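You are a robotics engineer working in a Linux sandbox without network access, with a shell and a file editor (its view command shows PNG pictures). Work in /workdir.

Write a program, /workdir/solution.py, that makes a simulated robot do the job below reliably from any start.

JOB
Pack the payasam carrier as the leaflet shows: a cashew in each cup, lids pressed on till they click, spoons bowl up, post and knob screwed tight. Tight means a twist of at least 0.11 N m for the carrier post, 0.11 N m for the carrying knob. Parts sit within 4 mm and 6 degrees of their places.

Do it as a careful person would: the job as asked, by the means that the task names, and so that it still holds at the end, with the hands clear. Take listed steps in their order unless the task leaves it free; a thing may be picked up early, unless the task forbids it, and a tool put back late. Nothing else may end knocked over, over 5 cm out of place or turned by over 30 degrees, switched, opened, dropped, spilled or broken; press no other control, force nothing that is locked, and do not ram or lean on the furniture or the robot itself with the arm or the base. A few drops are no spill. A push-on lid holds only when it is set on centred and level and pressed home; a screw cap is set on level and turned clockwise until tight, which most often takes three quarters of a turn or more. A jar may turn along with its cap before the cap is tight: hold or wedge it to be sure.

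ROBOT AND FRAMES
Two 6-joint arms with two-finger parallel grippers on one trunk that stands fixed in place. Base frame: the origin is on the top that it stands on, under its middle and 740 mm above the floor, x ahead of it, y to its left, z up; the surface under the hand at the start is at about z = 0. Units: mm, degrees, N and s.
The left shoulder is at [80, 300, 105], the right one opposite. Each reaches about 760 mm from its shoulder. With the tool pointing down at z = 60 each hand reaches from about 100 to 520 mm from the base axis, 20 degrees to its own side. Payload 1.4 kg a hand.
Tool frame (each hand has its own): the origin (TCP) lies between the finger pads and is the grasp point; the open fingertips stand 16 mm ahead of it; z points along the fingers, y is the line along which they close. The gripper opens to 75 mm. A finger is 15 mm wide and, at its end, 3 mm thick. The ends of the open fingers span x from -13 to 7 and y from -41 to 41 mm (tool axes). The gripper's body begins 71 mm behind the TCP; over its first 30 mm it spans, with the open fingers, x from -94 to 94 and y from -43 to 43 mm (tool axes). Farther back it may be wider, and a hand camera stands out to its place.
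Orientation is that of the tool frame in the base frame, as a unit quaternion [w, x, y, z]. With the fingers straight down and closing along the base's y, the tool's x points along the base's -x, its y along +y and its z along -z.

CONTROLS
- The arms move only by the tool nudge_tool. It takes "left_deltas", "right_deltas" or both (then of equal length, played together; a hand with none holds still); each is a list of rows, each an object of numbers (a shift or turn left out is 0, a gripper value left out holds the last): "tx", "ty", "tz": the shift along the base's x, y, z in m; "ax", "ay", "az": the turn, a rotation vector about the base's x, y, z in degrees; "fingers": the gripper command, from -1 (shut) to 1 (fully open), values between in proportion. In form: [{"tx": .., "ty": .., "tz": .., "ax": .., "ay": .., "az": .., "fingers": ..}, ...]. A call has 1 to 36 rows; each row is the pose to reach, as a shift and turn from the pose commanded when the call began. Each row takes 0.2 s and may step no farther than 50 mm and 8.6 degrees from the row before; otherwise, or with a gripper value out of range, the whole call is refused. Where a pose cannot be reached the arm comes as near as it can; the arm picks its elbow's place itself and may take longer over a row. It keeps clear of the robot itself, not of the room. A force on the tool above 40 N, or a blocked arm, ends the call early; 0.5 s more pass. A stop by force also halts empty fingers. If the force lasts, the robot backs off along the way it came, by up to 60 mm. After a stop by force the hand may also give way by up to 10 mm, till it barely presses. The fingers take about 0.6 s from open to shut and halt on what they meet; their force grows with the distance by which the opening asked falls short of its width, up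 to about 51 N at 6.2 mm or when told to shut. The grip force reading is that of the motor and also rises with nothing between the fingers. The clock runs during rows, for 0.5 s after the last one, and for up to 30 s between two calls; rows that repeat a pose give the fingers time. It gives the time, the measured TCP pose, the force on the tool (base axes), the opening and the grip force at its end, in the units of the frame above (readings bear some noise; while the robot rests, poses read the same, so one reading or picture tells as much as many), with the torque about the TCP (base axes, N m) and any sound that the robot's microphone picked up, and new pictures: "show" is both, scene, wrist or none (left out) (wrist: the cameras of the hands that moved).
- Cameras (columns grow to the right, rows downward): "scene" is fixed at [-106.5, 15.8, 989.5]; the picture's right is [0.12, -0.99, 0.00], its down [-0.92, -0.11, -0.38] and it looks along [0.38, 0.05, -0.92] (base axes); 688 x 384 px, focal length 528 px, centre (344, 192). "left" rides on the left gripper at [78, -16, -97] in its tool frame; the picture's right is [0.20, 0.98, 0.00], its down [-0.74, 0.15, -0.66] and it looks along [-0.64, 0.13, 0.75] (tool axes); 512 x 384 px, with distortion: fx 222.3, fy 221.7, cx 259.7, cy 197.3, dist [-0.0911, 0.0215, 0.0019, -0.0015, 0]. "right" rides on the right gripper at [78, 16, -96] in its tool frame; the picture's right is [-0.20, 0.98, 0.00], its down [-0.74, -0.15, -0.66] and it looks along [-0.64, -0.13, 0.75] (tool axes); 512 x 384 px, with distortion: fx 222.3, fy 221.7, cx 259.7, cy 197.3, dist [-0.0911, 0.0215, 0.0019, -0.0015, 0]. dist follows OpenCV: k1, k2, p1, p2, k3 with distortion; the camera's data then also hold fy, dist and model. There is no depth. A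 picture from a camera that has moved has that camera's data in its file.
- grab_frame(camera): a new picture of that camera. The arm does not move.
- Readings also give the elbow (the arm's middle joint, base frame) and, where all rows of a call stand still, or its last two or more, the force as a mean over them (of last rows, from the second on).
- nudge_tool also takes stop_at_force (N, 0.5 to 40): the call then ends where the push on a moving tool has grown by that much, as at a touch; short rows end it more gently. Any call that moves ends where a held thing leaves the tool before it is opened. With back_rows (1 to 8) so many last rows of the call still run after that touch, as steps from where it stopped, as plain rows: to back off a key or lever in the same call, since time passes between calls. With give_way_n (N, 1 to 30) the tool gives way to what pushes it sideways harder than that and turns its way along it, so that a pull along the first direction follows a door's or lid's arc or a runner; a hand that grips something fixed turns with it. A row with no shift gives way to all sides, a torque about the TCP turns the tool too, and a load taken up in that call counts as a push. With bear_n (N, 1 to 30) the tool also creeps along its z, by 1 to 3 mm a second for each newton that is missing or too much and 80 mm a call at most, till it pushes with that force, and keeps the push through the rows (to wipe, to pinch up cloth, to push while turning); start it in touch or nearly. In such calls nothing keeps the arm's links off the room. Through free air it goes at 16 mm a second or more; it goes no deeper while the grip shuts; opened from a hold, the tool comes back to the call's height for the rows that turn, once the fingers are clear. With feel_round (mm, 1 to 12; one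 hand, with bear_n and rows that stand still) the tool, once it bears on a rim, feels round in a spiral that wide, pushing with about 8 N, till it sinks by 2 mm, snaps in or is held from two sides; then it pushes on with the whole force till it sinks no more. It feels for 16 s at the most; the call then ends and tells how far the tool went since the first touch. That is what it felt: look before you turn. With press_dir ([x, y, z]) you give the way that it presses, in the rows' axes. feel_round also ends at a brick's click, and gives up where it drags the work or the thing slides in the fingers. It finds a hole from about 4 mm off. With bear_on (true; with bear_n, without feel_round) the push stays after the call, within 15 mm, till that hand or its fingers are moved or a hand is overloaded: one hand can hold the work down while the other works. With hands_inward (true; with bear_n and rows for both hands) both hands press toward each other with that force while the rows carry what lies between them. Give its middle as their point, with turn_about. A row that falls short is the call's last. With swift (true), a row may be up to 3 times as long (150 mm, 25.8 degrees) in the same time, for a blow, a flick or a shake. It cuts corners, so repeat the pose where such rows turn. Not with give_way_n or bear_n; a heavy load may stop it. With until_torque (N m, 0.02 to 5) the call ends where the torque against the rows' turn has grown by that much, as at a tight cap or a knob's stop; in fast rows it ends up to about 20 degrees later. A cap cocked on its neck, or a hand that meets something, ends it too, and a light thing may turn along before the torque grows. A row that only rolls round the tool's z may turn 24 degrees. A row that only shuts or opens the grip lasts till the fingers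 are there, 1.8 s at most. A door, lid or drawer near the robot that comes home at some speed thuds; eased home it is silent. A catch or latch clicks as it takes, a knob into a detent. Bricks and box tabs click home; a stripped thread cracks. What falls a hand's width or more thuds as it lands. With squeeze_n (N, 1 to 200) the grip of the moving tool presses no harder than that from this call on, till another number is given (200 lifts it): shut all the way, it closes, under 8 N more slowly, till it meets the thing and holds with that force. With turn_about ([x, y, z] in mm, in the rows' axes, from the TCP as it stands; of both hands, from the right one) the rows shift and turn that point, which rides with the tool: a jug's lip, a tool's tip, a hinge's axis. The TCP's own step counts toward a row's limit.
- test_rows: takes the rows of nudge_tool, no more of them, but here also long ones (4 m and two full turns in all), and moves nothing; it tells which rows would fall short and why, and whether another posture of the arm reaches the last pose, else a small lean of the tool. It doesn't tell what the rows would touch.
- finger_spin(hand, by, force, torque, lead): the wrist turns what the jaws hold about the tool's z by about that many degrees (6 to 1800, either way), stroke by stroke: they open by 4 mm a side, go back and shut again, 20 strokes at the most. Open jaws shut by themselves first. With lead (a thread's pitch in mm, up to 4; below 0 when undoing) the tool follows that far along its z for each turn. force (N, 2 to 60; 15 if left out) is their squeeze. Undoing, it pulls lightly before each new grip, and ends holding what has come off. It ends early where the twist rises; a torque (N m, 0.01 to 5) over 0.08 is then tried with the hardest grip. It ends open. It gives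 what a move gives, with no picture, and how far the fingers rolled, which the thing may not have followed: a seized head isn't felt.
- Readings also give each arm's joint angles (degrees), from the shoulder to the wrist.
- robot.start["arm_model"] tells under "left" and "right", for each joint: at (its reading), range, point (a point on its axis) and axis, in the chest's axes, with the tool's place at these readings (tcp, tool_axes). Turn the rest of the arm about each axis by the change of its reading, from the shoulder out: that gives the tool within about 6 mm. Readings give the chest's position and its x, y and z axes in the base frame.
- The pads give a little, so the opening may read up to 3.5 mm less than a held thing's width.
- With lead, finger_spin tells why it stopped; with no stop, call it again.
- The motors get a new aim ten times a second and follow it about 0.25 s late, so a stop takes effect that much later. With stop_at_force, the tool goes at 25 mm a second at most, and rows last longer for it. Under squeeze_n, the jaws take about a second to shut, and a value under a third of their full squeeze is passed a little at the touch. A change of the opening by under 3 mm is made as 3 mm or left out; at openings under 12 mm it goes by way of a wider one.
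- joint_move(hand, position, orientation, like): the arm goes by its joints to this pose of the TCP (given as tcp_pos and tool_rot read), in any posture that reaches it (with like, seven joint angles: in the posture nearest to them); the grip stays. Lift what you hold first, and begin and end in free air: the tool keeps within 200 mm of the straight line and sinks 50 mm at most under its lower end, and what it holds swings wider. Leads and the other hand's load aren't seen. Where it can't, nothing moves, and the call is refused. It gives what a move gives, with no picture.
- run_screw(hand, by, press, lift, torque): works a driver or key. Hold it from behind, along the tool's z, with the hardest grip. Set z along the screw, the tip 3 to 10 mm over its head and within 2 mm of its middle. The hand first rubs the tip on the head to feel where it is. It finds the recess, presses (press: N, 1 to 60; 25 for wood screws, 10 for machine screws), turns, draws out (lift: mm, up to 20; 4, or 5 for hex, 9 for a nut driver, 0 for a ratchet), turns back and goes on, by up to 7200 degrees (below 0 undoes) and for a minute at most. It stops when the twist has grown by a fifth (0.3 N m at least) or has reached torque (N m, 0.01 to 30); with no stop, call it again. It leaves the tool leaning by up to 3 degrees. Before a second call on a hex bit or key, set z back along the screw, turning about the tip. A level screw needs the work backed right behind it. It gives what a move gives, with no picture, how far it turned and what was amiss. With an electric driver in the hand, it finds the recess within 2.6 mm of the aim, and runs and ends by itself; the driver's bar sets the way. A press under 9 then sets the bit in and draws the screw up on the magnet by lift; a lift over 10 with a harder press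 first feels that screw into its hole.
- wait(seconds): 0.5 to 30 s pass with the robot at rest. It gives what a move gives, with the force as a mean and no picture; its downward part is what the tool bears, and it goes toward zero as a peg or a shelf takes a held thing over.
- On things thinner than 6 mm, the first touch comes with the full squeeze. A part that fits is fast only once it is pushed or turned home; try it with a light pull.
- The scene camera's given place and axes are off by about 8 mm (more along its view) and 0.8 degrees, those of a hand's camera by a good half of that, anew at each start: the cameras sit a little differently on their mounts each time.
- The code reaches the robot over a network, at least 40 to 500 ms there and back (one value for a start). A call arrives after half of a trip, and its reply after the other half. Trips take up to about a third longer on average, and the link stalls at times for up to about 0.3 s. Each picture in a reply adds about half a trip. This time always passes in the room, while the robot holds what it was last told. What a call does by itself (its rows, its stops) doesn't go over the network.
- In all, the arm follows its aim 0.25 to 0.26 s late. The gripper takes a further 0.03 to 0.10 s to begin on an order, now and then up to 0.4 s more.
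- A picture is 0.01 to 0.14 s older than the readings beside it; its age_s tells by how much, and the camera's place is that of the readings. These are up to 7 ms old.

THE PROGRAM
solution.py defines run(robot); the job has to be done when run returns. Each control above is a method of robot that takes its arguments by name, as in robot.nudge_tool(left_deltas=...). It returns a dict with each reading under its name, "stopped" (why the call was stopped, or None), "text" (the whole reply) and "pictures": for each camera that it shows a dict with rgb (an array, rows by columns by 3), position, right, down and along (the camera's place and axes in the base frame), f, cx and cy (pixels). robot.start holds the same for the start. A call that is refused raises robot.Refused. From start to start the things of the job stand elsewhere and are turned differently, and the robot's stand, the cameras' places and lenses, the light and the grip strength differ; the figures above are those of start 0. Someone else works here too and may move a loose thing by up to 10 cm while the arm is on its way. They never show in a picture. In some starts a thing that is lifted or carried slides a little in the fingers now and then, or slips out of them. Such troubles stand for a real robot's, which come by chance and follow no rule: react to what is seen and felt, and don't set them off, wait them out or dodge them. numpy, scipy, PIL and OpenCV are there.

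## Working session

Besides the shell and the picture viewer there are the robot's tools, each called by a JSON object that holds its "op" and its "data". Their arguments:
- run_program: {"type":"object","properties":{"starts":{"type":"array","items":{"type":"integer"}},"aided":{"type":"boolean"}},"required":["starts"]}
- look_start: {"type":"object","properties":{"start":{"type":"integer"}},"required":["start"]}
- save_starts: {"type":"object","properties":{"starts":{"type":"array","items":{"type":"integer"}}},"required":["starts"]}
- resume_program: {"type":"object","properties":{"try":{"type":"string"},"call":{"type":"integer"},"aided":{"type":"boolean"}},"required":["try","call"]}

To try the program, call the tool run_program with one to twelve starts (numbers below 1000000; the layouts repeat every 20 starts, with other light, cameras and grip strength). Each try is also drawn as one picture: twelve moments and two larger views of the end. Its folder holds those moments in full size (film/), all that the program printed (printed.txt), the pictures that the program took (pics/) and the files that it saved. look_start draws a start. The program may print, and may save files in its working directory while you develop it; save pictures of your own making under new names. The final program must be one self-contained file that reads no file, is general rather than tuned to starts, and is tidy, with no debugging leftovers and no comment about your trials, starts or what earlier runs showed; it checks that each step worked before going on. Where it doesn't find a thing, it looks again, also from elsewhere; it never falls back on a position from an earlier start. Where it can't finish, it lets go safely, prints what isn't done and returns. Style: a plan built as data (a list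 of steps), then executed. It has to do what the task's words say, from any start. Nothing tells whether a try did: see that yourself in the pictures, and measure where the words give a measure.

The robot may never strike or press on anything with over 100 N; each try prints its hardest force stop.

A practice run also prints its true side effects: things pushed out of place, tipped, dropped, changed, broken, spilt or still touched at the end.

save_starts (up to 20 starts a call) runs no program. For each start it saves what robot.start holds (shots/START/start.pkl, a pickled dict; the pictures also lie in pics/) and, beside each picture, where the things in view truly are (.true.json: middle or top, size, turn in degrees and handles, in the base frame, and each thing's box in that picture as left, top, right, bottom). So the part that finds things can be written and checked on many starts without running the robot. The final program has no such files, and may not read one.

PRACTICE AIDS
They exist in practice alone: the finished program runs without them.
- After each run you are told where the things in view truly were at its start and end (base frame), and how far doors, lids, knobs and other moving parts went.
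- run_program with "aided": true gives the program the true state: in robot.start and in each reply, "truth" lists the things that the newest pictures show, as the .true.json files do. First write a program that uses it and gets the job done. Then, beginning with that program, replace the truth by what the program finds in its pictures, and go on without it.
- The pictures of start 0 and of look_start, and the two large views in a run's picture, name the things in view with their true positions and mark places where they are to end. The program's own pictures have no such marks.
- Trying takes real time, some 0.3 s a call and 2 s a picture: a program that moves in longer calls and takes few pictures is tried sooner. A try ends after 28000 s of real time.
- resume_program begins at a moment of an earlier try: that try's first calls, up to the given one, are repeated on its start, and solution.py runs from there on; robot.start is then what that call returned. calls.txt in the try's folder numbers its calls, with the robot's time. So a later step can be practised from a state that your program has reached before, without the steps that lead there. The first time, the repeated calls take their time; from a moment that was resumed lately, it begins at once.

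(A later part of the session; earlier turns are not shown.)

```bash
cd /workdir && cat src/b_see.py
```

```text
# -------------------------------------------------------------- estimation

class Belief:
    """The joint covariance of everything that is estimated; each node keeps its own mean."""

    def __init__(self):
        self.cov, self.nodes = np.zeros((0, 0)), []

    def enrol(self, node, cov):
        node.slot = slice(len(self.cov), len(self.cov) + len(cov))
        self.cov = np.pad(self.cov, (0, len(cov)))
        self.nodes.append(node)
        self.loosen(node, cov)

    def loosen(self, node, cov):
        self.cov[node.slot, node.slot] += cov

    def reset(self, node, cov):
        self.cov[node.slot] = self.cov[:, node.slot] = 0
        self.loosen(node, cov)

    def update(self, rows, weight, pull):
        """Takes in evidence, in information form, on these combinations of the state."""
        cross = self.cov @ rows.T
        gain = cross @ inv(np.eye(len(rows)) + weight @ rows @ cross)
        self.cov -= gain @ weight @ cross.T
        self.cov = (self.cov + self.cov.T) / 2
        change = gain @ pull
        for node in self.nodes:
            node.correct(change[node.slot])


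class Body:
    """A rigid thing that rests in the room or rides on a parent (the carrier or a hand)."""
    squashed = False

    def __init__(self, belief, kind, local, cov, parent=None):
        self.belief, self.kind, self.local, self.parent = belief, kind, local, parent
        self.misses = 0
        belief.enrol(self, cov)

    def base(self):
        return self.parent.pose() if self.parent else np.eye(4)

    def pose(self):
        return self.base() @ self.local

    def place(self):
        return self.pose()[:3, 3]

    def middle(self):
        return apply(self.pose(), self.kind.shape.middle)

    def correct(self, twist):
        self.local = twisted(self.local, twist)

    def sway(self, point):
        """How its own twist, given in the parent's axes, moves it about a point of the room."""
        return lever(point - self.place()) @ np.kron(np.eye(2), self.base()[:3, :3])

    def motion(self, point):
        rows = self.parent.motion(point) if self.parent else np.zeros((6, len(self.belief.cov)))
        rows[:, self.slot] += self.sway(point)
        return rows

    def attach(self, parent, pose, cov):
        self.parent, self.misses, self.squashed = parent, 0, False
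        self.local = inv(self.base()) @ pose
        self.belief.reset(self, cov)


class Shot:
    """One picture of a hand camera, prepared for fitting outlines."""

    def __init__(self, picture, camera):
        self.lens = picture['f'], picture['fy'], picture['cx'], picture['cy'], picture['dist']
        self.camera = camera
        rgb = picture['rgb'].astype(np.float32) + 8
        self.image = cv2.GaussianBlur(20 * np.sqrt(rgb), (0, 0), 0.6)
        gx, gy = (cv2.Sobel(self.image, -1, *order) / 8 for order in ((1, 0), (0, 1)))
        xx, xy, yy = (gx * gx).sum(2), (gx * gy).sum(2), (gy * gy).sum(2)
        c, s = (v[:, None, None].astype(np.float32) for v in arc(0, 157.5, 8))
        slope = np.sqrt(np.maximum(xx * c * c + 2 * xy * c * s + yy * s * s, 0))
        slope = np.minimum(slope / 18, 1)
        self.ridges = {0: slope - np.roll(slope, 4, 0)}
        red, green, blue = np.log(cv2.GaussianBlur(rgb, (0, 0), 0.8)).transpose(2, 0, 1)
        bright = np.maximum(red, green)
        self.tint = np.dstack([red - green, green - blue, bright - np.median(bright[:280])])
        self.arm, self.fits, self.unexplained = None, {}, None
        self.free = np.pad(np.ones(np.subtract(red.shape, 8), np.uint8), 4)

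    def shows(self, body):
        fit = self.fits.get(body)
        return bool(fit and fit.support > body.kind.clear and fit.share > 0.2)

    def ridge(self, blur):
        """For eight directions, how clearly an edge runs across each pixel."""
        if blur not in self.ridges:
            self.ridges[blur] = np.array([cv2.GaussianBlur(m, (0, 0), blur) for m in self.ridges[0]])
        return self.ridges[blur]

    def project(self, points):
        fx, fy, cx, cy, (k1, k2, p1, p2, _) = self.lens
        local = (points - self.camera[:3, 3]) @ self.camera[:3, :3]
        x, y = (local[..., i] / np.maximum(local[..., 2], 1) for i in (0, 1))
        r2 = np.minimum(x * x + y * y, 4)
        scale = 1 + k1 * r2 + k2 * r2 * r2
        return np.stack([fx * (x * scale + 2 * p1 * x * y + p2 * (r2 + 2 * x * x)) + cx,
                         fy * (y * scale + 2 * p2 * x * y + p1 * (r2 + 2 * y * y)) + cy], -1)

    def index(self, pixels):
        rows, columns = self.free.shape
        return (np.clip(pixels[..., 1] + 0.5, 0, rows - 1).astype(int),
                np.clip(pixels[..., 0] + 0.5, 0, columns - 1).astype(int))

    def blot(self, mask, points, margin):
        """Clears the mask where the convex hull of these points shows."""
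        hull = cv2.convexHull(np.clip(self.project(points), -2000, 2000).astype(np.int32))
        cv2.fillPoly(mask, [hull], 0)
        cv2.polylines(mask, [hull], True, 0, 2 * margin + 1)

    def across(self, points, tangents):
        """The pixels of outline points, the picture's normals there, and their direction bins."""
        pixels = self.project(points)
        normals = unit(self.project(points + 0.1 * tangents) - pixels)[:, ::-1] * [-1, 1]
        return pixels, normals, np.round(bearing(normals) / 22.5).astype(int) % 8

    def flow(self, points, about):
        """How the points' pixels move under a twist."""
        moves = np.concatenate([np.tile(np.eye(3), (len(points), 1, 1)),
                                np.cross(np.eye(3), (points - about)[:, None]) * RAD], 1)
        pixels = self.project(points)[:, None]
        return (self.project(points[:, None] + 0.05 * moves) - pixels).transpose(0, 2, 1) / 0.05

    def edges(self, pixels, normals, reach=5):
        """Offsets along the normals, and the strength of the edge that peaks at each."""
        offsets = np.arange(-reach - 1, reach + 1.1, 0.5)
        line = pixels[:, None] + offsets[:, None] * normals[:, None]
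        beside = normals[:, None, ::-1] * [-1, 1]
        strip = sum(cv2.remap(self.image, (line + k * beside).astype(np.float32), None, cv2.INTER_CUBIC,
                              borderMode=cv2.BORDER_REPLICATE) for k in (-1, 0, 1)) / 3
        slope = norm(strip[:, 2:] - strip[:, :-2], axis=2)
        a, b, c = slope[:, :-2], slope[:, 1:-1], slope[:, 2:]
        shift = np.clip(0.25 * (a - c) / np.minimum(a - 2 * b + c, -1e-6), -0.5, 0.5)
        return offsets[2:-2] + shift, np.where((b > a) & (b >= c) & (b > 4), b, 0)

    def align(self, pixels, bins, flow, cov, seed):
        """The twist within this covariance that lays an outline best on the picture's edges."""
        values, vectors = np.linalg.eigh(cov)
        root = vectors * np.sqrt(np.maximum(values, 1e-9))
        pick = slice(None, None, len(pixels) // 150 + 1)
        pixels, bins, flow = pixels[pick], bins[pick], flow[pick] @ root
        doubt = np.sqrt(np.square(flow).sum((1, 2)).mean())
        if doubt < 0.8:
            return np.zeros(6)
        random = np.random.default_rng(seed)
        tries = random.normal(size=(int(np.clip(500 * doubt, 600, 5000)), 6)) * 1.4
        for blur in (3, 2, 2, 2, 1, 1, 1) if doubt > 6 else (2, 1, 1, 1) if doubt > 3 else (1, 1):
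            moved = pixels + (tries @ flow.reshape(-1, 6).T).reshape(len(tries), -1, 2)
            score = self.ridge(blur)[(bins, *self.index(moved))].mean(1) - 0.002 * np.square(tries).sum(1)
            best = tries[np.argsort(-score)[:20]]
            scatter = random.normal(size=(400, 20)) @ (best - best.mean(0)) / 4.5
            tries = np.vstack([best, best[random.integers(10, size=400)] + 0.7 * scatter])
        return root @ best[0]


@dataclass
class Match:
    """An outline fitted to a picture: the twist found, what it tells, and how well it fits."""
    twist: np.ndarray
    weight: np.ndarray
    pull: np.ndarray
    support: float
    share: float
    length: int

    def soften(self, cov):
        """Allows for an error of the model, which no number of edge points averages out."""
        gain = inv(np.eye(6) + self.weight @ cov)
        self.weight, self.pull = gain @ self.weight, gain @ self.pull
        return self


def guesses(doubt):
    """Twists to start a search from, several if a thing may have turned far, and the doubt round each."""
    axis = 3 + doubt.diagonal()[3:].argmax()
    sigma = np.sqrt(doubt[axis, axis])
    if sigma < 20:
        return np.zeros((1, 6)), doubt
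    way, count = doubt[axis] / sigma, int(sigma / 8)
    return np.outer(np.arange(-count, count + 1) * 20 / sigma, way), doubt - np.outer(way, way) * (1 - 64 / sigma ** 2)


def outline(shot, shape, pose, screens=(), pitch=2.5):
    """The outline of a shape that a shot can show, and what share of the whole that is."""
    eye = shot.camera[:3, 3]
    near = apply(inv(pose), eye)
    points, tangents, normals = shape.outline(near, pitch * norm(near - shape.middle) / shot.lens[0])
    keep = ~shape.hides(points + 0.3 * normals, near)
    whole = keep.sum()
    points, tangents, normals = apply(pose, points), tangents @ pose[:3, :3].T, normals @ pose[:3, :3].T
    keep &= shot.free[shot.index(shot.project(points))] > 0
    for screen, where in screens:
        into = inv(where)
        keep[keep] = ~screen.hides(apply(into, points[keep] + 0.4 * normals[keep]), apply(into, eye))
    return points[keep], tangents[keep], keep.sum() / max(whole, 1)


def match(shot, shape, pose, cov, screens=(), seed=0):
    """Fits a shape, whose twist about its middle has this covariance; None if it is out of sight."""
    about, twist = apply(pose, shape.middle), np.zeros(6)
    for coarse in (True, False):
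        points, tangents, share = outline(shot, shape, twisted(pose, twist, about), screens)
        if len(points) < 12:
            return None
        pixels, normals, bins = shot.across(points, tangents)
        flow = shot.flow(points, about + twist[:3])
        if coarse:
            twist = shot.align(pixels, bins, flow, cov, seed)
    start, rows, each = twist, np.einsum('ki,kij->kj', normals, flow), np.arange(len(points))
    offsets, strength = shot.edges(pixels, normals)
    for scale in (1.5, 1.2, 1.0, 0.9, 0.9):
        gaps = offsets - (rows @ (twist - start))[:, None]
        best = (np.sqrt(strength) * np.exp(-0.5 * (gaps / scale) ** 2)).argmax(1)
        gap, clear = gaps[each, best], np.minimum(strength[each, best] / 15, 1)
        trust = clear / (1 + (gap / (0.55 * scale)) ** 2) ** 1.5 / 0.5 ** 2
        weight, pull = rows.T @ (rows * trust[:, None]), rows.T @ (trust * (gap + rows @ twist))
        twist = cov @ solve(np.eye(6) + weight @ cov, pull)
    found = shot.index(pixels + flow @ (twist - start))
    support = np.mean(np.maximum(shot.ridge(0)[(bins, *found)], 0) * (abs(gap) < 1))
    return Match(twist, weight, pull, support, share, len(points)).soften(spread(0.15, 0.15, 0.25, 0.2, 0.2, 0.2))
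```

```bash
cd /workdir && cat src/c_arm.py
```

```text
# -------------------------------------------------------------------- arms

JOINTS = [0, 1, 3, 4, 5, 6]
FRICTION_LAG = np.array([0.22, 0.5, 0.45, 0.28, 0.35, 0.35])
STICKING_LAG = np.array([0.5, 1.0, 0.9, 0.7, 0.8, 0.8])
WOBBLE = np.array([0.07, 0.08, 0.08, 0.15, 0.15, 0.15])
HAND_BONES = [(-46, -45, -85), (-46, 45, -85), (70, 0, -97), (-20, 0, -85), (0, 0, 0)]


class Chain:
    """An arm's nominal kinematics, for many postures at once."""

    def __init__(self, model, chest):
        self.zero = np.array(model['at'])[JOINTS]
        self.low, self.high = np.array(model['range'])[JOINTS].T + [[0, 0, 20, 0, 0, 0], [0] * 6]
        self.axes = unit(np.array(model['axis'])[JOINTS])
        self.points = np.array(model['point'])[JOINTS] + chest
        self.tool = frame(np.array(model['tcp']) + chest,
                          Rotation.from_matrix(np.transpose(model['tool_axes'])).as_matrix())

    def links(self, joints):
        """The tool's pose, and each joint's axis with a point on it."""
        pose, axes, points = frame(np.zeros(joints.shape[:-1] + (3,))), [], []
        for j, (axis, point) in enumerate(zip(self.axes, self.points)):
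            axes.append(pose[..., :3, :3] @ axis)
            points.append(pose[..., :3, :3] @ point + pose[..., :3, 3])
            a, skew = (joints[..., j, None, None] - self.zero[j]) * RAD, np.cross(np.eye(3), axis)
            rotation = np.eye(3) + np.sin(a) * skew + (1 - np.cos(a)) * (skew @ skew)
            pose = pose @ frame(point - rotation @ point, rotation)
        return pose @ self.tool, np.stack(axes, -2), np.stack(points, -2)

    def forward(self, joints):
        """The tool's pose, and its twist for one degree of each joint."""
        pose, axes, points = self.links(joints)
        moves = np.concatenate([np.cross(axes, pose[..., None, :3, 3] - points) * RAD, axes], -1)
        return pose, moves.swapaxes(-1, -2)

    def bones(self, joints):
        """For each of some postures, points along the forearm, the wrist and the hand."""
        pose, _, points = self.links(joints)
        ends = np.concatenate([points[:, 2:], apply(pose, HAND_BONES)], 1)
        return np.concatenate(np.linspace(ends[:, :-1], ends[:, 1:], 6), 1)

    def inverse(self, goals):
        """Elbow-up postures for these tool poses, and whether each one gets there."""
        heading = bearing(goals[:, :3, 3] - self.points[0])
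        joints = np.tile([0, 15, 90, 65, 90, 0.], (len(goals), 1))
        joints[:, 0] = heading * self.axes[0, 2]
        joints[:, 5] = wrapped(bearing(goals[:, :3, 1]) - 90 - heading) * np.sign(self.axes[5, 2])
        scale = np.array([1, 1, 1, 3.5, 3.5, 3.5])
        for _ in range(20):
            pose, moves = self.forward(joints)
            error, moves = between(pose, goals) * scale, moves * scale[:, None]
            if abs(error).max() < 0.02:
                break
            back = moves.transpose(0, 2, 1)
            joints = joints + np.clip(solve(back @ moves + 0.01 * np.eye(6), back @ error[..., None])[..., 0], -15, 15)
        return joints, norm(error, axis=1) < 1


class Arm:
    """One arm: its readings, an estimate of how they err, and moves that allow for friction.

    A joint truly stands off its reading by a fixed offset, a sag under gravity,
    the play in its gears and a wobble that changes as it moves.
    """

    def __init__(self, robot, name, belief):
        self.robot, self.name, self.belief = robot, name, belief
        self.side = 1 if name == 'left' else -1
        self.chain = Chain(robot.start['arm_model'][name], np.array(robot.start['chest position']))
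        self.errors = np.array([[0] * 6, [0, 1, 0.3, 1, 0, 0], [0.14, 0.04, 0.04, 0.04, 0.06, 0.08], [0] * 6])
        self.shift, self.slack, self.lag = np.zeros(3), np.zeros(6), np.zeros(6)
        self.joints, self.held = np.array(robot.start[name + '_joint angles'])[JOINTS], None
        self.clicked, self.hindered, self.team = False, False, [self]
        belief.enrol(self, spread(0.8, 0.8, 0.8, 3.5, 3.5, 4, 0, 0.5, 0.4, 0.6, 0.6, 0, *[0.07] * 6, *WOBBLE, 12, 12, 12))
        self.read(robot.start)
        belief.update(self.motion(self.place())[:3], np.eye(3) / 25, (self.reading[:3, 3] - self.place()) / 25)
        mirror = np.diag([1., -self.side, 1, 1])
        self.camera = Body(belief, None, mirror @ CAMERA_MOUNT @ np.diag([-self.side, 1, 1, 1]),
                           spread(3.5, 2.5, 4.5, 0.3, 0.3, 0.3), self)

    def read(self, reply):
        w, x, y, z = reply[self.name + '_tool_rot']
        self.reading = frame(reply[self.name + '_tcp_pos'], Rotation.from_quat([x, y, z, w]).as_matrix())
        joints = np.array(reply[self.name + '_joint angles'])[JOINTS]
        pose, moves = self.chain.forward(joints)
        joints = joints + solve(moves.T @ moves + spread(*[2] * 6), moves.T @ between(pose, self.reading))
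        moved, self.joints = joints - self.joints, joints
        self.width, self.force = reply[self.name + '_grip_width'], np.array(reply[self.name + '_ft_force'])
        self.torque = np.array(reply[self.name + '_ft_torque'])
        self.clicked = self.clicked or any(sound in str(reply.get('heard')) for sound in ('snap', 'click'))
        self.slack = np.clip(self.slack + moved / 0.15, -1, 1)
        self.lag = self.lag - moved
        kept = np.exp(-abs(moved) / 6 - norm(moved) / 30)
        wobble = np.arange(18, 24) + self.slot.start
        self.errors[3] *= kept
        self.belief.cov[wobble] *= kept[:, None]
        self.belief.cov[:, wobble] *= kept
        self.belief.cov[wobble, wobble] += (1 - kept ** 2) * WOBBLE ** 2
        self.known = None

    def correct(self, change):
        self.errors, self.shift = self.errors + change[:24].reshape(4, 6), self.shift + change[24:]
        self.known = None

    def factors(self, joints):
        """What the offset, sag, play and wobble of each joint are multiplied by."""
        pose, moves = self.chain.forward(joints)
        sink = 120 * np.cross(moves[..., 3:, :], pose[..., :3, 2:3], axis=-2)[..., 2, :] - moves[..., 2, :] / RAD
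        return np.stack(np.broadcast_arrays(1, sink / 300, -self.slack, 1), -2)

    def truly(self, joints):
        pose, moves = self.chain.forward(joints + (self.factors(joints) * self.errors).sum(-2))
        return frame(self.shift) @ pose, moves

    def pose(self):
        self.known = self.known or self.truly(self.joints)
        return self.known[0]

    def place(self):
        return self.pose()[:3, 3]

    def motion(self, point):
        moves = lever(point - self.place()) @ self.known[1]
        rows = np.zeros((6, len(self.belief.cov)))
        rows[:, self.slot] = np.hstack([moves * f for f in self.factors(self.joints)] + [np.eye(6, 3)])
        return rows

    def heading(self, point):
        return bearing(point - self.chain.points[0])

    def grazes(self, points):
        """Whether any of these points is next to the arm's own shoulder."""
        return ((norm((points - self.chain.points[0])[..., :2], axis=-1) < 80) & (points[..., 2] < 165)).any()

    def postures(self, goals):
        """Joint readings at which the tool truly has these poses, and their distance from the limits."""
        joints, solved = self.chain.inverse(frame(-self.shift) @ goals.reshape(-1, 4, 4))
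        joints = joints - (self.factors(joints) * self.errors).sum(-2)
        margin = np.minimum(joints - self.chain.low, self.chain.high - joints).min(1)
        return joints, np.where(solved, margin, -99)

    def reaching(self, goals, roughly=False):
        """Postures for these poses, the tool leant outward or inward as far as it takes to get there."""
        goals = goals.reshape(-1, 4, 4)
        axes = spin(self.heading(goals[:, :3, 3])) @ [0, -1, 0]
        tilts = np.r_[0:50:2.5, -2.5:-35:-2.5]
        leant = np.array([frame(goals[:, :3, 3], turn(axes * t) @ goals[:, :3, :3]) for t in tilts])
        joints, margin = self.postures(leant)
        fits = margin.reshape(len(tilts), -1) > 1.5
        if not (roughly or fits.any(0).all()):
            raise Trouble(f'a place is out of the {self.name} arm\'s reach')
        joints = joints.reshape(len(tilts), -1, 6)[fits.argmax(0), np.arange(len(goals))]
        return np.clip(joints, self.chain.low + 1.5, self.chain.high - 1.5)

    def edging(self, point, shift):
        """A posture that moves a point of the tool a little aside, if possible by the two joints that stick least."""
        moves = lever(apply(self.pose(), point) - self.place()) @ self.known[1]
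        joints = self.joints.copy()
        joints[[0, 3]] += solve(moves[:2, [0, 3]], shift[:2])
        return joints if joints[3] < self.chain.high[3] - 1 else self.reaching(frame(shift) @ self.pose())

    def finger_edges(self):
        return [(np.array(edge) + [0, s * self.width / 2, 0]) * [1, -self.side, 1]
                for s, edge in zip((1, -1), FINGER_EDGES)]

    def drive(self, path, pace=30, opening=None, pressing=False, **options):
        """Runs through postures, this many mm a row, and returns the last reply."""
        postures, lag, commands = [self.joints], self.lag, []
        for goal in np.reshape(path, (-1, 6)):
            gap = between(*self.chain.forward(np.array([postures[-1], goal]))[0])
            count = int(max(norm(gap[:3]) / pace, norm(gap[3:]) / 5.5)) + 1
            way = np.sign(goal - postures[-1]) * (abs(goal - postures[-1]) > 0.06)
            ahead = np.clip(way * lag, FRICTION_LAG, STICKING_LAG if count == 1 else FRICTION_LAG)
            lag = np.where(way, way * ahead, np.clip(lag, -STICKING_LAG, STICKING_LAG))
            postures += list(np.linspace(postures[-1], goal, count + 1)[1:])
            commands += [posture + lag for posture in postures[-count:]]
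        reply = self.command(commands, opening, **options)
        if reply['stopped'] and not options:
            raise Trouble(f'the {self.name} arm was stopped: {reply["stopped"]}')
        if not pressing:
            self.lag = np.clip(self.lag, -STICKING_LAG, STICKING_LAG)
        return reply

    def rows(self, aims, opening=None):
        """Joint aims as the rows of a call, counted from the first of them."""
        fingers = {} if opening is None else {'fingers': float(np.clip(2 * opening / FULL_OPENING - 1, -1, 1))}
        poses = self.chain.forward(np.array(aims))[0]
        twists = between(poses[0], poses[1:]) * [0.001, 0.001, 0.001, 1, 1, 1]
        return {self.name + '_deltas':
                [dict(zip(('tx', 'ty', 'tz', 'ax', 'ay', 'az'), map(float, t)), **fingers) for t in twists]}

    def command(self, commands, opening=None, **options):
        """Sends joint aims, with as many between them as the rows' limits ask for."""
        aims = [self.joints + self.lag]
        for aim in commands:
            gap = between(*self.chain.forward(np.array([aims[-1], aim]))[0])
            aims += list(np.linspace(aims[-1], aim, int(max(norm(gap[:3]) / 45, norm(gap[3:]) / 8)) + 2)[1:])
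        for first in range(0, len(aims) - 1, 36):
            batch = aims[first:first + 37]
            reply = self.robot.nudge_tool(**self.rows(batch, opening), **options)
            self.lag = batch[-1] - self.joints
            for arm in self.team:
                arm.read(reply)
            self.hindered = self.hindered or 'other arm' in reply['text']
            if reply['stopped'] or 'bear_n' in options:
                self.lag = np.zeros(6)
            if reply['stopped']:
                break
        return reply

    def allows(self, goal, opening):
        """Whether the robot, which keeps its hands off its own body, lets the tool come down to this pose."""
        outward = (goal[:3, 3] - self.chain.points[0]) * [1, 1, 0]
        if norm(outward) > 190:
            return True
        if abs(self.width - opening) > 4:
            self.grip(opening)
        shifts = np.outer((100, -5, -5), unit(outward)) + np.outer((70, 35, -6), UP)
        aims = [self.joints + self.lag, *self.reaching(frame(shifts) @ goal, roughly=True)]
        return 'robot\'s body' not in self.robot.test_rows(**self.rows(aims))['text']

    def grip(self, opening, **options):
        return self.command([self.joints + self.lag], opening, **options)

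    def rise(self, height):
        """Goes straight up, however far below the tool its aim has been pressing."""
        start = self.pose()
        for _ in range(6):
            left = start[2, 3] + height - self.place()[2]
            if left < 4:
                break
            self.drive(self.reaching(raised(start, height - np.linspace(left, 0, int(left / 12) + 2)[1:]), True), 10)

    def descend(self, goal):
        """Goes down to a pose, or until the fingertips rest just short of it."""
        for most in (np.inf, 6, 4):
            self.drive(self.reaching(goal), 4)
            short = (apply(self.pose(), TIP) - apply(goal, TIP))[2]
            if short < 1.2:
                return
            if short > most:
                raise Trouble(f'something is under the {self.name} hand\'s fingers')

    def settle(self, goal, tolerance, point=(0, 0, 0), pace=12):
        """Homes in on a nearby pose until a point of the tool is this close to its place."""
        balked = 0
        for attempt in range(8):
            error = between(self.pose(), goal)
            error[:3] = apply(goal, point) - apply(self.pose(), point)
            aside = norm(error[:2])
            level = abs(error[2]) < max(1.2, tolerance) and norm(error[3:]) < max(1.1, tolerance)
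            if level and aside < tolerance + 0.08 * attempt:
                break
            before = apply(self.pose(), point)
            self.drive(self.edging(point, error[:3]) if level and aside < 3 else self.reaching(goal), pace)
            gain = (apply(self.pose(), point) - before) @ unit(error[:3])
            balked = balked + 1 if norm(error[:3]) > 3.5 and gain < 0.25 * norm(error[:3]) else 0
            if balked == 2:
                raise Trouble(f'something is in the {self.name} hand\'s way')
```

```bash
cd /workdir && cat src/d_room.py
```

```text
# -------------------------------------------------------------------- room

WORK_AREA = ((90, 530), (-640, 640))
LEAFLET_WIDTH = 480


def resting(aside, height=0.1, yaw=0.0):
    """The doubt about a thing that stands level."""
    return spread(aside, aside, height, 0.1, 0.1, yaw)


def columns(shape):
    """Upright cylinders (x, y, top, radius) that together hold a shape."""
    found = []
    for piece in shape.pieces:
        if isinstance(piece, Lathe):
            found += [(*piece.at[:2], z, r) for r, z in piece.profile
                      if r > 0 and ((piece.profile >= (r, z)).all(1)).sum() == 1]
        else:
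            found += [(x, y, z + r, 8) for x, y, z, r in piece.knots[::3]]
    return np.array(found)


def hand_cloud(arm, opening):
    """Points on the fingers, the gripper's body and the camera, in the tool frame, for one opening or several."""
    points = [(x, 25 * s, -68, s) for x in np.linspace(-94, 25, 11) for s in np.linspace(-1, 1, 11)]
    points += [(x, y, -82, 0) for x in (60, 78, 95) for y in (-6, 9, 23, 38)]
    for z in (14, 8, 2, -5, -14, -24, -35, -45, -55):
        back, thick = -6 - 0.88 * (14 - z), np.interp(z, (-55, -14, 14), (25, 7.5, 3))
        points += [(x, s * y, z, s) for x in np.linspace(back, 6.5, int(2.6 - back / 9))
                   for y in (0, thick) for s in (-1, 1)]
    points = np.array(points)
    return (points[:, :3] + np.multiply.outer(opening / 2, np.outer(points[:, 3], (0, 1, 0)))) * [1, -arm.side, 1]


class Room:
    """What is known of the table: the things on it, and how to see them and keep clear of them."""

    def __init__(self, robot):
        self.robot, self.belief, self.bodies = robot, Belief(), []
        self.arms = [Arm(robot, name, self.belief) for name in ('left', 'right')]
        for arm in self.arms:
            arm.team = self.arms
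        self.carrier, self.trays, self.leaflet = None, [], None

    def add(self, kind, local, cov, parent=None):
        self.bodies.append(Body(self.belief, kind, local, cov, parent))
        return self.bodies[-1]

    def all(self, kind):
        return [body for body in self.bodies if body.kind is kind]

    def aboard(self, body):
        """Whether this is the carrier or something that rides on it."""
        return isinstance(body, Body) and (body is self.carrier or self.aboard(body.parent))

    def sees_carrier(self, shot):
        """Whether a shot shows the carrier, with all that rides on it, where it is thought to be."""
        fits = [fit for body, fit in shot.fits.items() if fit and self.aboard(body)]
        return sum(fit.support * fit.length for fit in fits) > 0.27 * max(sum(fit.length for fit in fits), 150)

    def other(self, arm):
        return self.arms[arm is self.arms[0]]

    def snap(self, arm):
        return Shot(self.robot.grab_frame(camera=arm.name)['pictures'][arm.name], arm.camera.pose())

    def see_fingers(self, arm):
        """Learns from the fingers' outline how the camera sits on the hand."""
        shot = self.snap(arm)
        shape = Shape(*(Wire(np.c_[edge, np.zeros(len(edge))], inner=(0, 0, 0)) for edge in arm.finger_edges()))
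        about = apply(arm.pose(), shape.middle)
        rows = arm.motion(about) - arm.camera.motion(about)
        fit = match(shot, shape, arm.pose(), rows @ self.belief.cov @ rows.T)
        if fit.support > 0.4:
            self.belief.update(rows, fit.weight, fit.pull)
        return fit.support > 0.4

    def look(self, arm, doubts=None):
        """Takes a picture and follows every known thing in it, the most telling one first.

        doubts gives, for things that may have shifted, how far to look round them.
        """
        shot, doubts = self.snap(arm), doubts or {}
        shot.arm, shot.fits = arm, {}
        shot.free[278:] = 0
        for edge in arm.finger_edges():
            shot.blot(shot.free, apply(arm.pose(), edge), 3)
        eye, other = shot.camera[:3, 3], self.other(arm)
        cloud, beside = hand_cloud(other, other.width), apply(inv(other.pose()), eye)[1]
        for part in (cloud[:, 2] < -60, (cloud[:, 2] > -60) & (cloud[:, 1] * beside > 0)):
            points = apply(other.pose(), cloud[part])
            if apply(inv(shot.camera), points)[:, 2].min() > 40:
                shot.blot(shot.free, points, 1)
        for body in sorted(self.bodies, key=lambda b: norm(b.middle() - eye) / b.kind.shape.size):
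            if norm(body.middle() - eye) < 290 + 2 * body.kind.shape.size and not body.squashed:
                self.follow(shot, body, doubts.get(body))
        shot.camera = arm.camera.pose()
        return shot

    def screens(self, shot, body):
        """The shapes and poses of the other things that may hide this one."""
        eye, middle, found = shot.camera[:3, 3], body.middle(), []
        for other in self.bodies:
            if other is not body and len(other.kind.shape.bands):
                offset, ray = other.middle() - eye, middle - eye
                nearest = ray * np.clip(offset @ ray / (ray @ ray), 0, 1)
                if norm(offset - nearest) < other.kind.shape.size + body.kind.shape.size:
                    found.append((other.kind.shape, other.pose()))
        return found

    def sight(self, shot, body):
        """How the state moves a thing, about its middle, relative to the shot's camera."""
        shot.camera = shot.arm.camera.pose()
        return body.motion(body.middle()) - shot.arm.camera.motion(body.middle())

    def follow(self, shot, body, doubt=None):
        """Fits a thing's outline in the newest shot and takes the result in if it is clear."""
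        rows, sway, kind = self.sight(shot, body), body.sway(body.middle()), body.kind
        cov, screens = rows @ self.belief.cov @ rows.T, self.screens(shot, body)
        fit = match(shot, kind.shape, body.pose(), cov, screens)
        if doubt is not None:
            twists, rest = guesses(doubt)
            cov, least, best = cov + sway @ rest @ sway.T, max(kind.clear, fit.support + 0.08 if fit else 0), None
            for twist in twists:
                wide = match(shot, kind.shape, body.base() @ twisted(body.local, twist), cov, screens)
                if (wide and wide.support > least and wide.share > 0.3 - 0.1 * (kind is CARRIER)
                        and wide.twist @ solve(cov, wide.twist) < 14):
                    fit, least, best = wide, wide.support, twist
            if best is not None:
                body.correct(best)
                self.belief.loosen(body, rest)
                rows = self.sight(shot, body)
        shot.fits[body] = fit
        if fit and fit.support > kind.clear:
            if body.parent is shot.arm:
                depth = np.r_[body.middle() - shot.camera[:3, 3], 0, 0, 0] * 0.7 / kind.shape.size
                fit.soften(np.outer(depth, depth))
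            self.belief.update(rows, fit.weight, fit.pull)
            body.misses = 0
        elif fit and fit.share > 0.5 and fit.support < 0.6 * kind.clear:
            body.misses += 1

    def catch_carrier(self, shot):
        """Finds the carrier anew, in a shot whose camera may still stand far from where it is thought."""
        aboard = [body for body in self.bodies if self.aboard(body)]
        score, pose = self.search(CARRIER, [shot], 1, aboard)[0]
        if score < 0.08:
            return False
        about = apply(pose, CARRIER.shape.middle)
        rows, flow = shot.arm.camera.motion(about), shot.flow(about[None], about)[0] / 5
        cov = rows @ self.belief.cov @ rows.T + resting(60, yaw=7)
        cov = cov - cov @ flow.T @ solve(flow @ cov @ flow.T + np.eye(2), flow @ cov)
        before = bearing(self.carrier.pose()[:3, 0]) if self.carrier else 0
        poses = frame(pose[:3, 3], spin(before + np.arange(-45, 45, 15.)))
        fits = [match(shot, CARRIER.shape, pose, cov, seed=k) for k, pose in enumerate(poses)]
        pose, fit = max(zip(poses, fits), key=lambda pair: pair[1].support if pair[1] else 0)
        if not fit or fit.support < CARRIER.clear * (0.7 if len(aboard) > 2 else 1):
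            return False
        self.carrier = self.carrier or self.add(CARRIER, pose, resting(60))
        self.carrier.attach(None, pose, resting(60, yaw=7))
        self.belief.update(self.sight(shot, self.carrier), fit.weight / 4, fit.pull / 4)
        self.belief.loosen(self.carrier, resting(4, yaw=1))
        self.belief.loosen(shot.arm, spread(*[0.1] * 3, *[0.4] * 3, *[0] * 21))
        self.follow(shot, self.carrier)
        return shot.shows(self.carrier)

    def evidence(self, shot, kind, places, blur):
        """How much a shot speaks for a thing at each of these nearby places and each of its turns."""
        eye, centre = shot.camera[:3, 3], places.mean(0)
        distance, shape = norm(centre - eye), kind.shape
        scores, weights = np.zeros((2, len(kind.yaws), len(places)))
        if distance > 400 + shape.size or not shot.free[shot.index(shot.project(places + shape.middle))].any():
            return scores, weights
        for k, axes in enumerate(spin(np.array(kind.yaws, float))):
            spots = shot.index(shot.project(places[:, None] + kind.patch @ axes.T))
            shown, (mean, scale) = shot.unexplained[spots], kind.tint
            alike = np.exp(-0.5 * np.square((shot.tint[spots] - mean) / scale).sum(2))
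            alike = (alike * shown).sum(1) / np.maximum(shown.sum(1), 1)
            weights[k] = shown.mean(1) ** 2 * (250 / distance) ** 2
            likely = alike > 0.1
            if likely.any():
                near = (eye - centre) @ axes
                points, tangents, normals = shape.outline(near, max(3, shape.size / 10))
                keep = np.flatnonzero(~shape.hides(points + 0.3 * normals, near))
                points, tangents = (v[keep[::len(keep) // 90 + 1]] @ axes.T for v in (points, tangents))
                spots = shot.index(shot.project(places[likely, None] + points))
                shown, bins = shot.unexplained[spots], shot.across(centre + points, tangents)[2]
                edge = (shot.ridge(blur)[(bins, *spots)] * shown).sum(1) / (shown.sum(1) + 3)
                scores[k, likely] = (edge + 0.03) * np.sqrt(alike[likely]) * blur
        return scores, weights

    def search(self, kind, shots, count, ignore=()):
        """The likeliest free places for things of a kind, as (score, pose), best first."""
        step = float(np.clip(round(kind.shape.radius / 10), 2, 6))
        xs, ys = (np.arange(*ends, step) for ends in WORK_AREA)
        grid = np.stack(np.broadcast_arrays(xs[:, None], ys, 0.), -1)
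        grid[..., 2] = self.floor(grid)
        total, weight = np.zeros((2, len(kind.yaws), len(xs), len(ys)), np.float32)
        tile, known = int(90 / step), [b for b in self.bodies if b.kind is not STAND and b not in ignore]
        for shot in shots:
            shot.unexplained = shot.free.copy()
            for body in known:
                shot.blot(shot.unexplained, apply(body.pose(), body.kind.shape.cloud), 1)
            scores, weights = np.zeros((2, *total.shape), np.float32)
            for i in range(0, len(xs), tile):
                for j in range(0, len(ys), tile):
                    part = grid[i:i + tile, j:j + tile]
                    found = self.evidence(shot, kind, part.reshape(-1, 3), 3 if kind is CARRIER else 1)
                    cell = np.s_[:, i:i + tile, j:j + tile]
                    scores[cell], weights[cell] = (f.reshape(-1, *part.shape[:2]) for f in found)
            total += weights * np.array([cv2.dilate(s, np.ones((3, 3))) + s for s in scores]) / 2
            weight += weights
        score, best = total / (weight + 0.4), []
        if kind is SPOON:
            score *= self.floor(grid, STAND_FOOT) > 0
        apart = max(kind.shape.radius, kind.shape.height / 3)
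        taken = [(body.place(), apart if body.kind is kind else body.kind.shape.radius) for body in known]
        for _ in range(count):
            for place, radius in taken:
                score[:, norm((grid - place)[..., :2], axis=2) < radius + 0.7 * kind.shape.radius] = -1
            k, i, j = np.unravel_index(score.argmax(), score.shape)
            best.append((score[k, i, j], frame(grid[i, j], spin(float(kind.yaws[k])))))
            taken = [(grid[i, j], apart)]
        return best

    def backing(self, kind, pose, cov, shots):
        """How well a thing's outline fits, over all the shots that would show it at this pose."""
        screens = [(body.kind.shape, body.pose()) for body in self.bodies
                   if len(body.kind.shape.bands) and norm(body.place() - pose[:3, 3]) < 150]
        fits = [match(shot, kind.shape, pose, cov, screens) for shot in shots
                if norm(shot.camera[:3, 3] - pose[:3, 3]) < 420]
        fits = [fit for fit in fits if fit and fit.share > 0.5]
        return sum(fit.support * fit.length ** 2 for fit in fits) / (sum(fit.length ** 2 for fit in fits) + 1)

    def find_trays(self, shots):
        """The trays, as the rectangles round what looks teal from above."""
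        xs, ys = (np.arange(low - 40, high + 40, 2.) for low, high in WORK_AREA)
        grid = np.stack(np.broadcast_arrays(xs[:, None], ys, TRAY_RIM - 2), -1)
        teal = weight = 1e-3
        for shot in shots:
            spots = shot.index(shot.project(grid))
            near = shot.free[spots] * (250 / norm(grid - shot.camera[:3, 3], axis=2)) ** 4
            teal, weight = teal + near * (shot.tint[spots][..., 0] < -0.2), weight + near
        mask = cv2.morphologyEx(np.uint8((teal / weight > 0.5) & (weight > 0.05)), cv2.MORPH_OPEN, np.ones((4, 4)))
        self.trays = []
        for contour in cv2.findContours(mask, cv2.RETR_EXTERNAL, cv2.CHAIN_APPROX_SIMPLE)[0]:
            if cv2.contourArea(contour) > 2500:
                (x, y), size, yaw = cv2.minAreaRect(np.float32(grid[contour[:, 0, 1], contour[:, 0, 0], :2]))
                self.trays.append((frame((x, y, 0), spin(yaw)), np.divide(size, 2)))

    def floor(self, points, inset=0):
        """The height of what things stand on: a tray, at least this far from its rim, or the table."""
        inside = np.zeros(points.shape[:-1], bool)
        for pose, half in self.trays:
            inside |= (abs(apply(inv(pose), points)[..., :2]) < half - inset).all(-1)
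        return inside * TRAY_FLOOR

    def rims(self):
        """Upright cylinders (x, y, top, radius) along the trays' rims."""
        found = [np.zeros((0, 4))]
        for pose, half in self.trays:
            corners = (half - 0.5) * [(1, 1), (-1, 1), (-1, -1), (1, -1), (1, 1)]
            rim = np.vstack([np.linspace(a, b, 60) for a, b in zip(corners, corners[1:])])
            found.append(np.c_[apply(pose, np.c_[rim, [TRAY_RIM] * len(rim)]), [3.5] * len(rim)])
        return np.vstack(found)

    def nearest_rim(self, place):
        """How far a place is from the nearest rim, and the way off it."""
        gaps = (place - self.rims()[:, :3]) * [1, 1, 0]
        near = norm(gaps, axis=1) + 1
        return near.min(initial=999), unit(near ** -4 @ gaps)

    def obstacles(self, ignore=()):
        """Such cylinders round the rims and all that is not in a hand."""
        found = [self.rims()]
        for body in self.bodies:
            if body not in ignore and not isinstance(body.parent, Arm):
                own = columns(body.kind.shape)
                found.append(np.c_[apply(body.pose(), own[:, :3]), own[:, 3]])
        return np.vstack(found)

    def clearance(self, poses, cloud, ignore=(), wall=True):
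        """For each tool pose, how far these points of the hand stay from the things on the table."""
        points = apply(poses.reshape(-1, 4, 4), cloud).astype(np.float32)
        clear = np.minimum(np.where(cloud[..., 2] < -20, points[..., 2] - TRAY_FLOOR, 20), 20)
        if wall and self.leaflet is not None:
            x, y, z = np.moveaxis(points - self.leaflet, -1, 0)
            clear = np.minimum(clear, np.maximum(0.25 * z - x, abs(y) - LEAFLET_WIDTH / 2))
        order = np.argsort(points[..., 2], axis=None)
        flat, clear = points.reshape(-1, 3)[order], clear.ravel()
        for x, y, top, radius in self.obstacles(ignore):
            count = np.searchsorted(flat[:, 2], top + 20)
            low = flat[:count]
            gaps = np.maximum(np.hypot(low[:, 0] - x, low[:, 1] - y) - radius, low[:, 2] - top)
            clear[order[:count]] = np.minimum(clear[order[:count]], gaps)
        return clear.reshape(len(points), -1).min(1)

    def course(self, arm, goal, opening=None):
        """Postures that lift the hand as far as needed, swing it over and lower it to a pose."""
        cloud = hand_cloud(arm, max(arm.width, opening or 0))
        if arm.held:
            cloud = np.vstack([cloud, apply(arm.held.local, arm.held.kind.shape.cloud)])
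        ends = arm.pose(), goal
        for lift in range(0, 200, 15):
            level = max(end[2, 3] for end in ends) + lift
            heights = [np.linspace(0, level - end[2, 3], int((level - end[2, 3]) / 25 + 1.95)) for end in ends]
            rise, fall = (arm.reaching(raised(end, height), roughly=True) for end, height in zip(ends, heights))
            swing = np.linspace(rise[-1], fall[-1], int(abs(rise[-1] - fall[-1]).max() / 1.5) + 2)
            poses = arm.truly(swing)[0]
            if self.clearance(poses, cloud, wall=False).min() > 14 and not arm.grazes(apply(poses, cloud)):
                break
        corner = [rise[-1]] if len(rise) > 1 else []
        return np.array([*rise[1:], *corner, *fall[::-1]])

    def travel(self, arm, goal, opening=None, pace=30):
        arm.drive(self.course(arm, goal, opening), pace, opening)

    def view(self, arm, place, yaw, tilt, doubts=None):
        self.travel(arm, frame(place, pointing(yaw, tilt)), None if arm.held else FULL_OPENING, pace=40)
        return self.look(arm, doubts)
```

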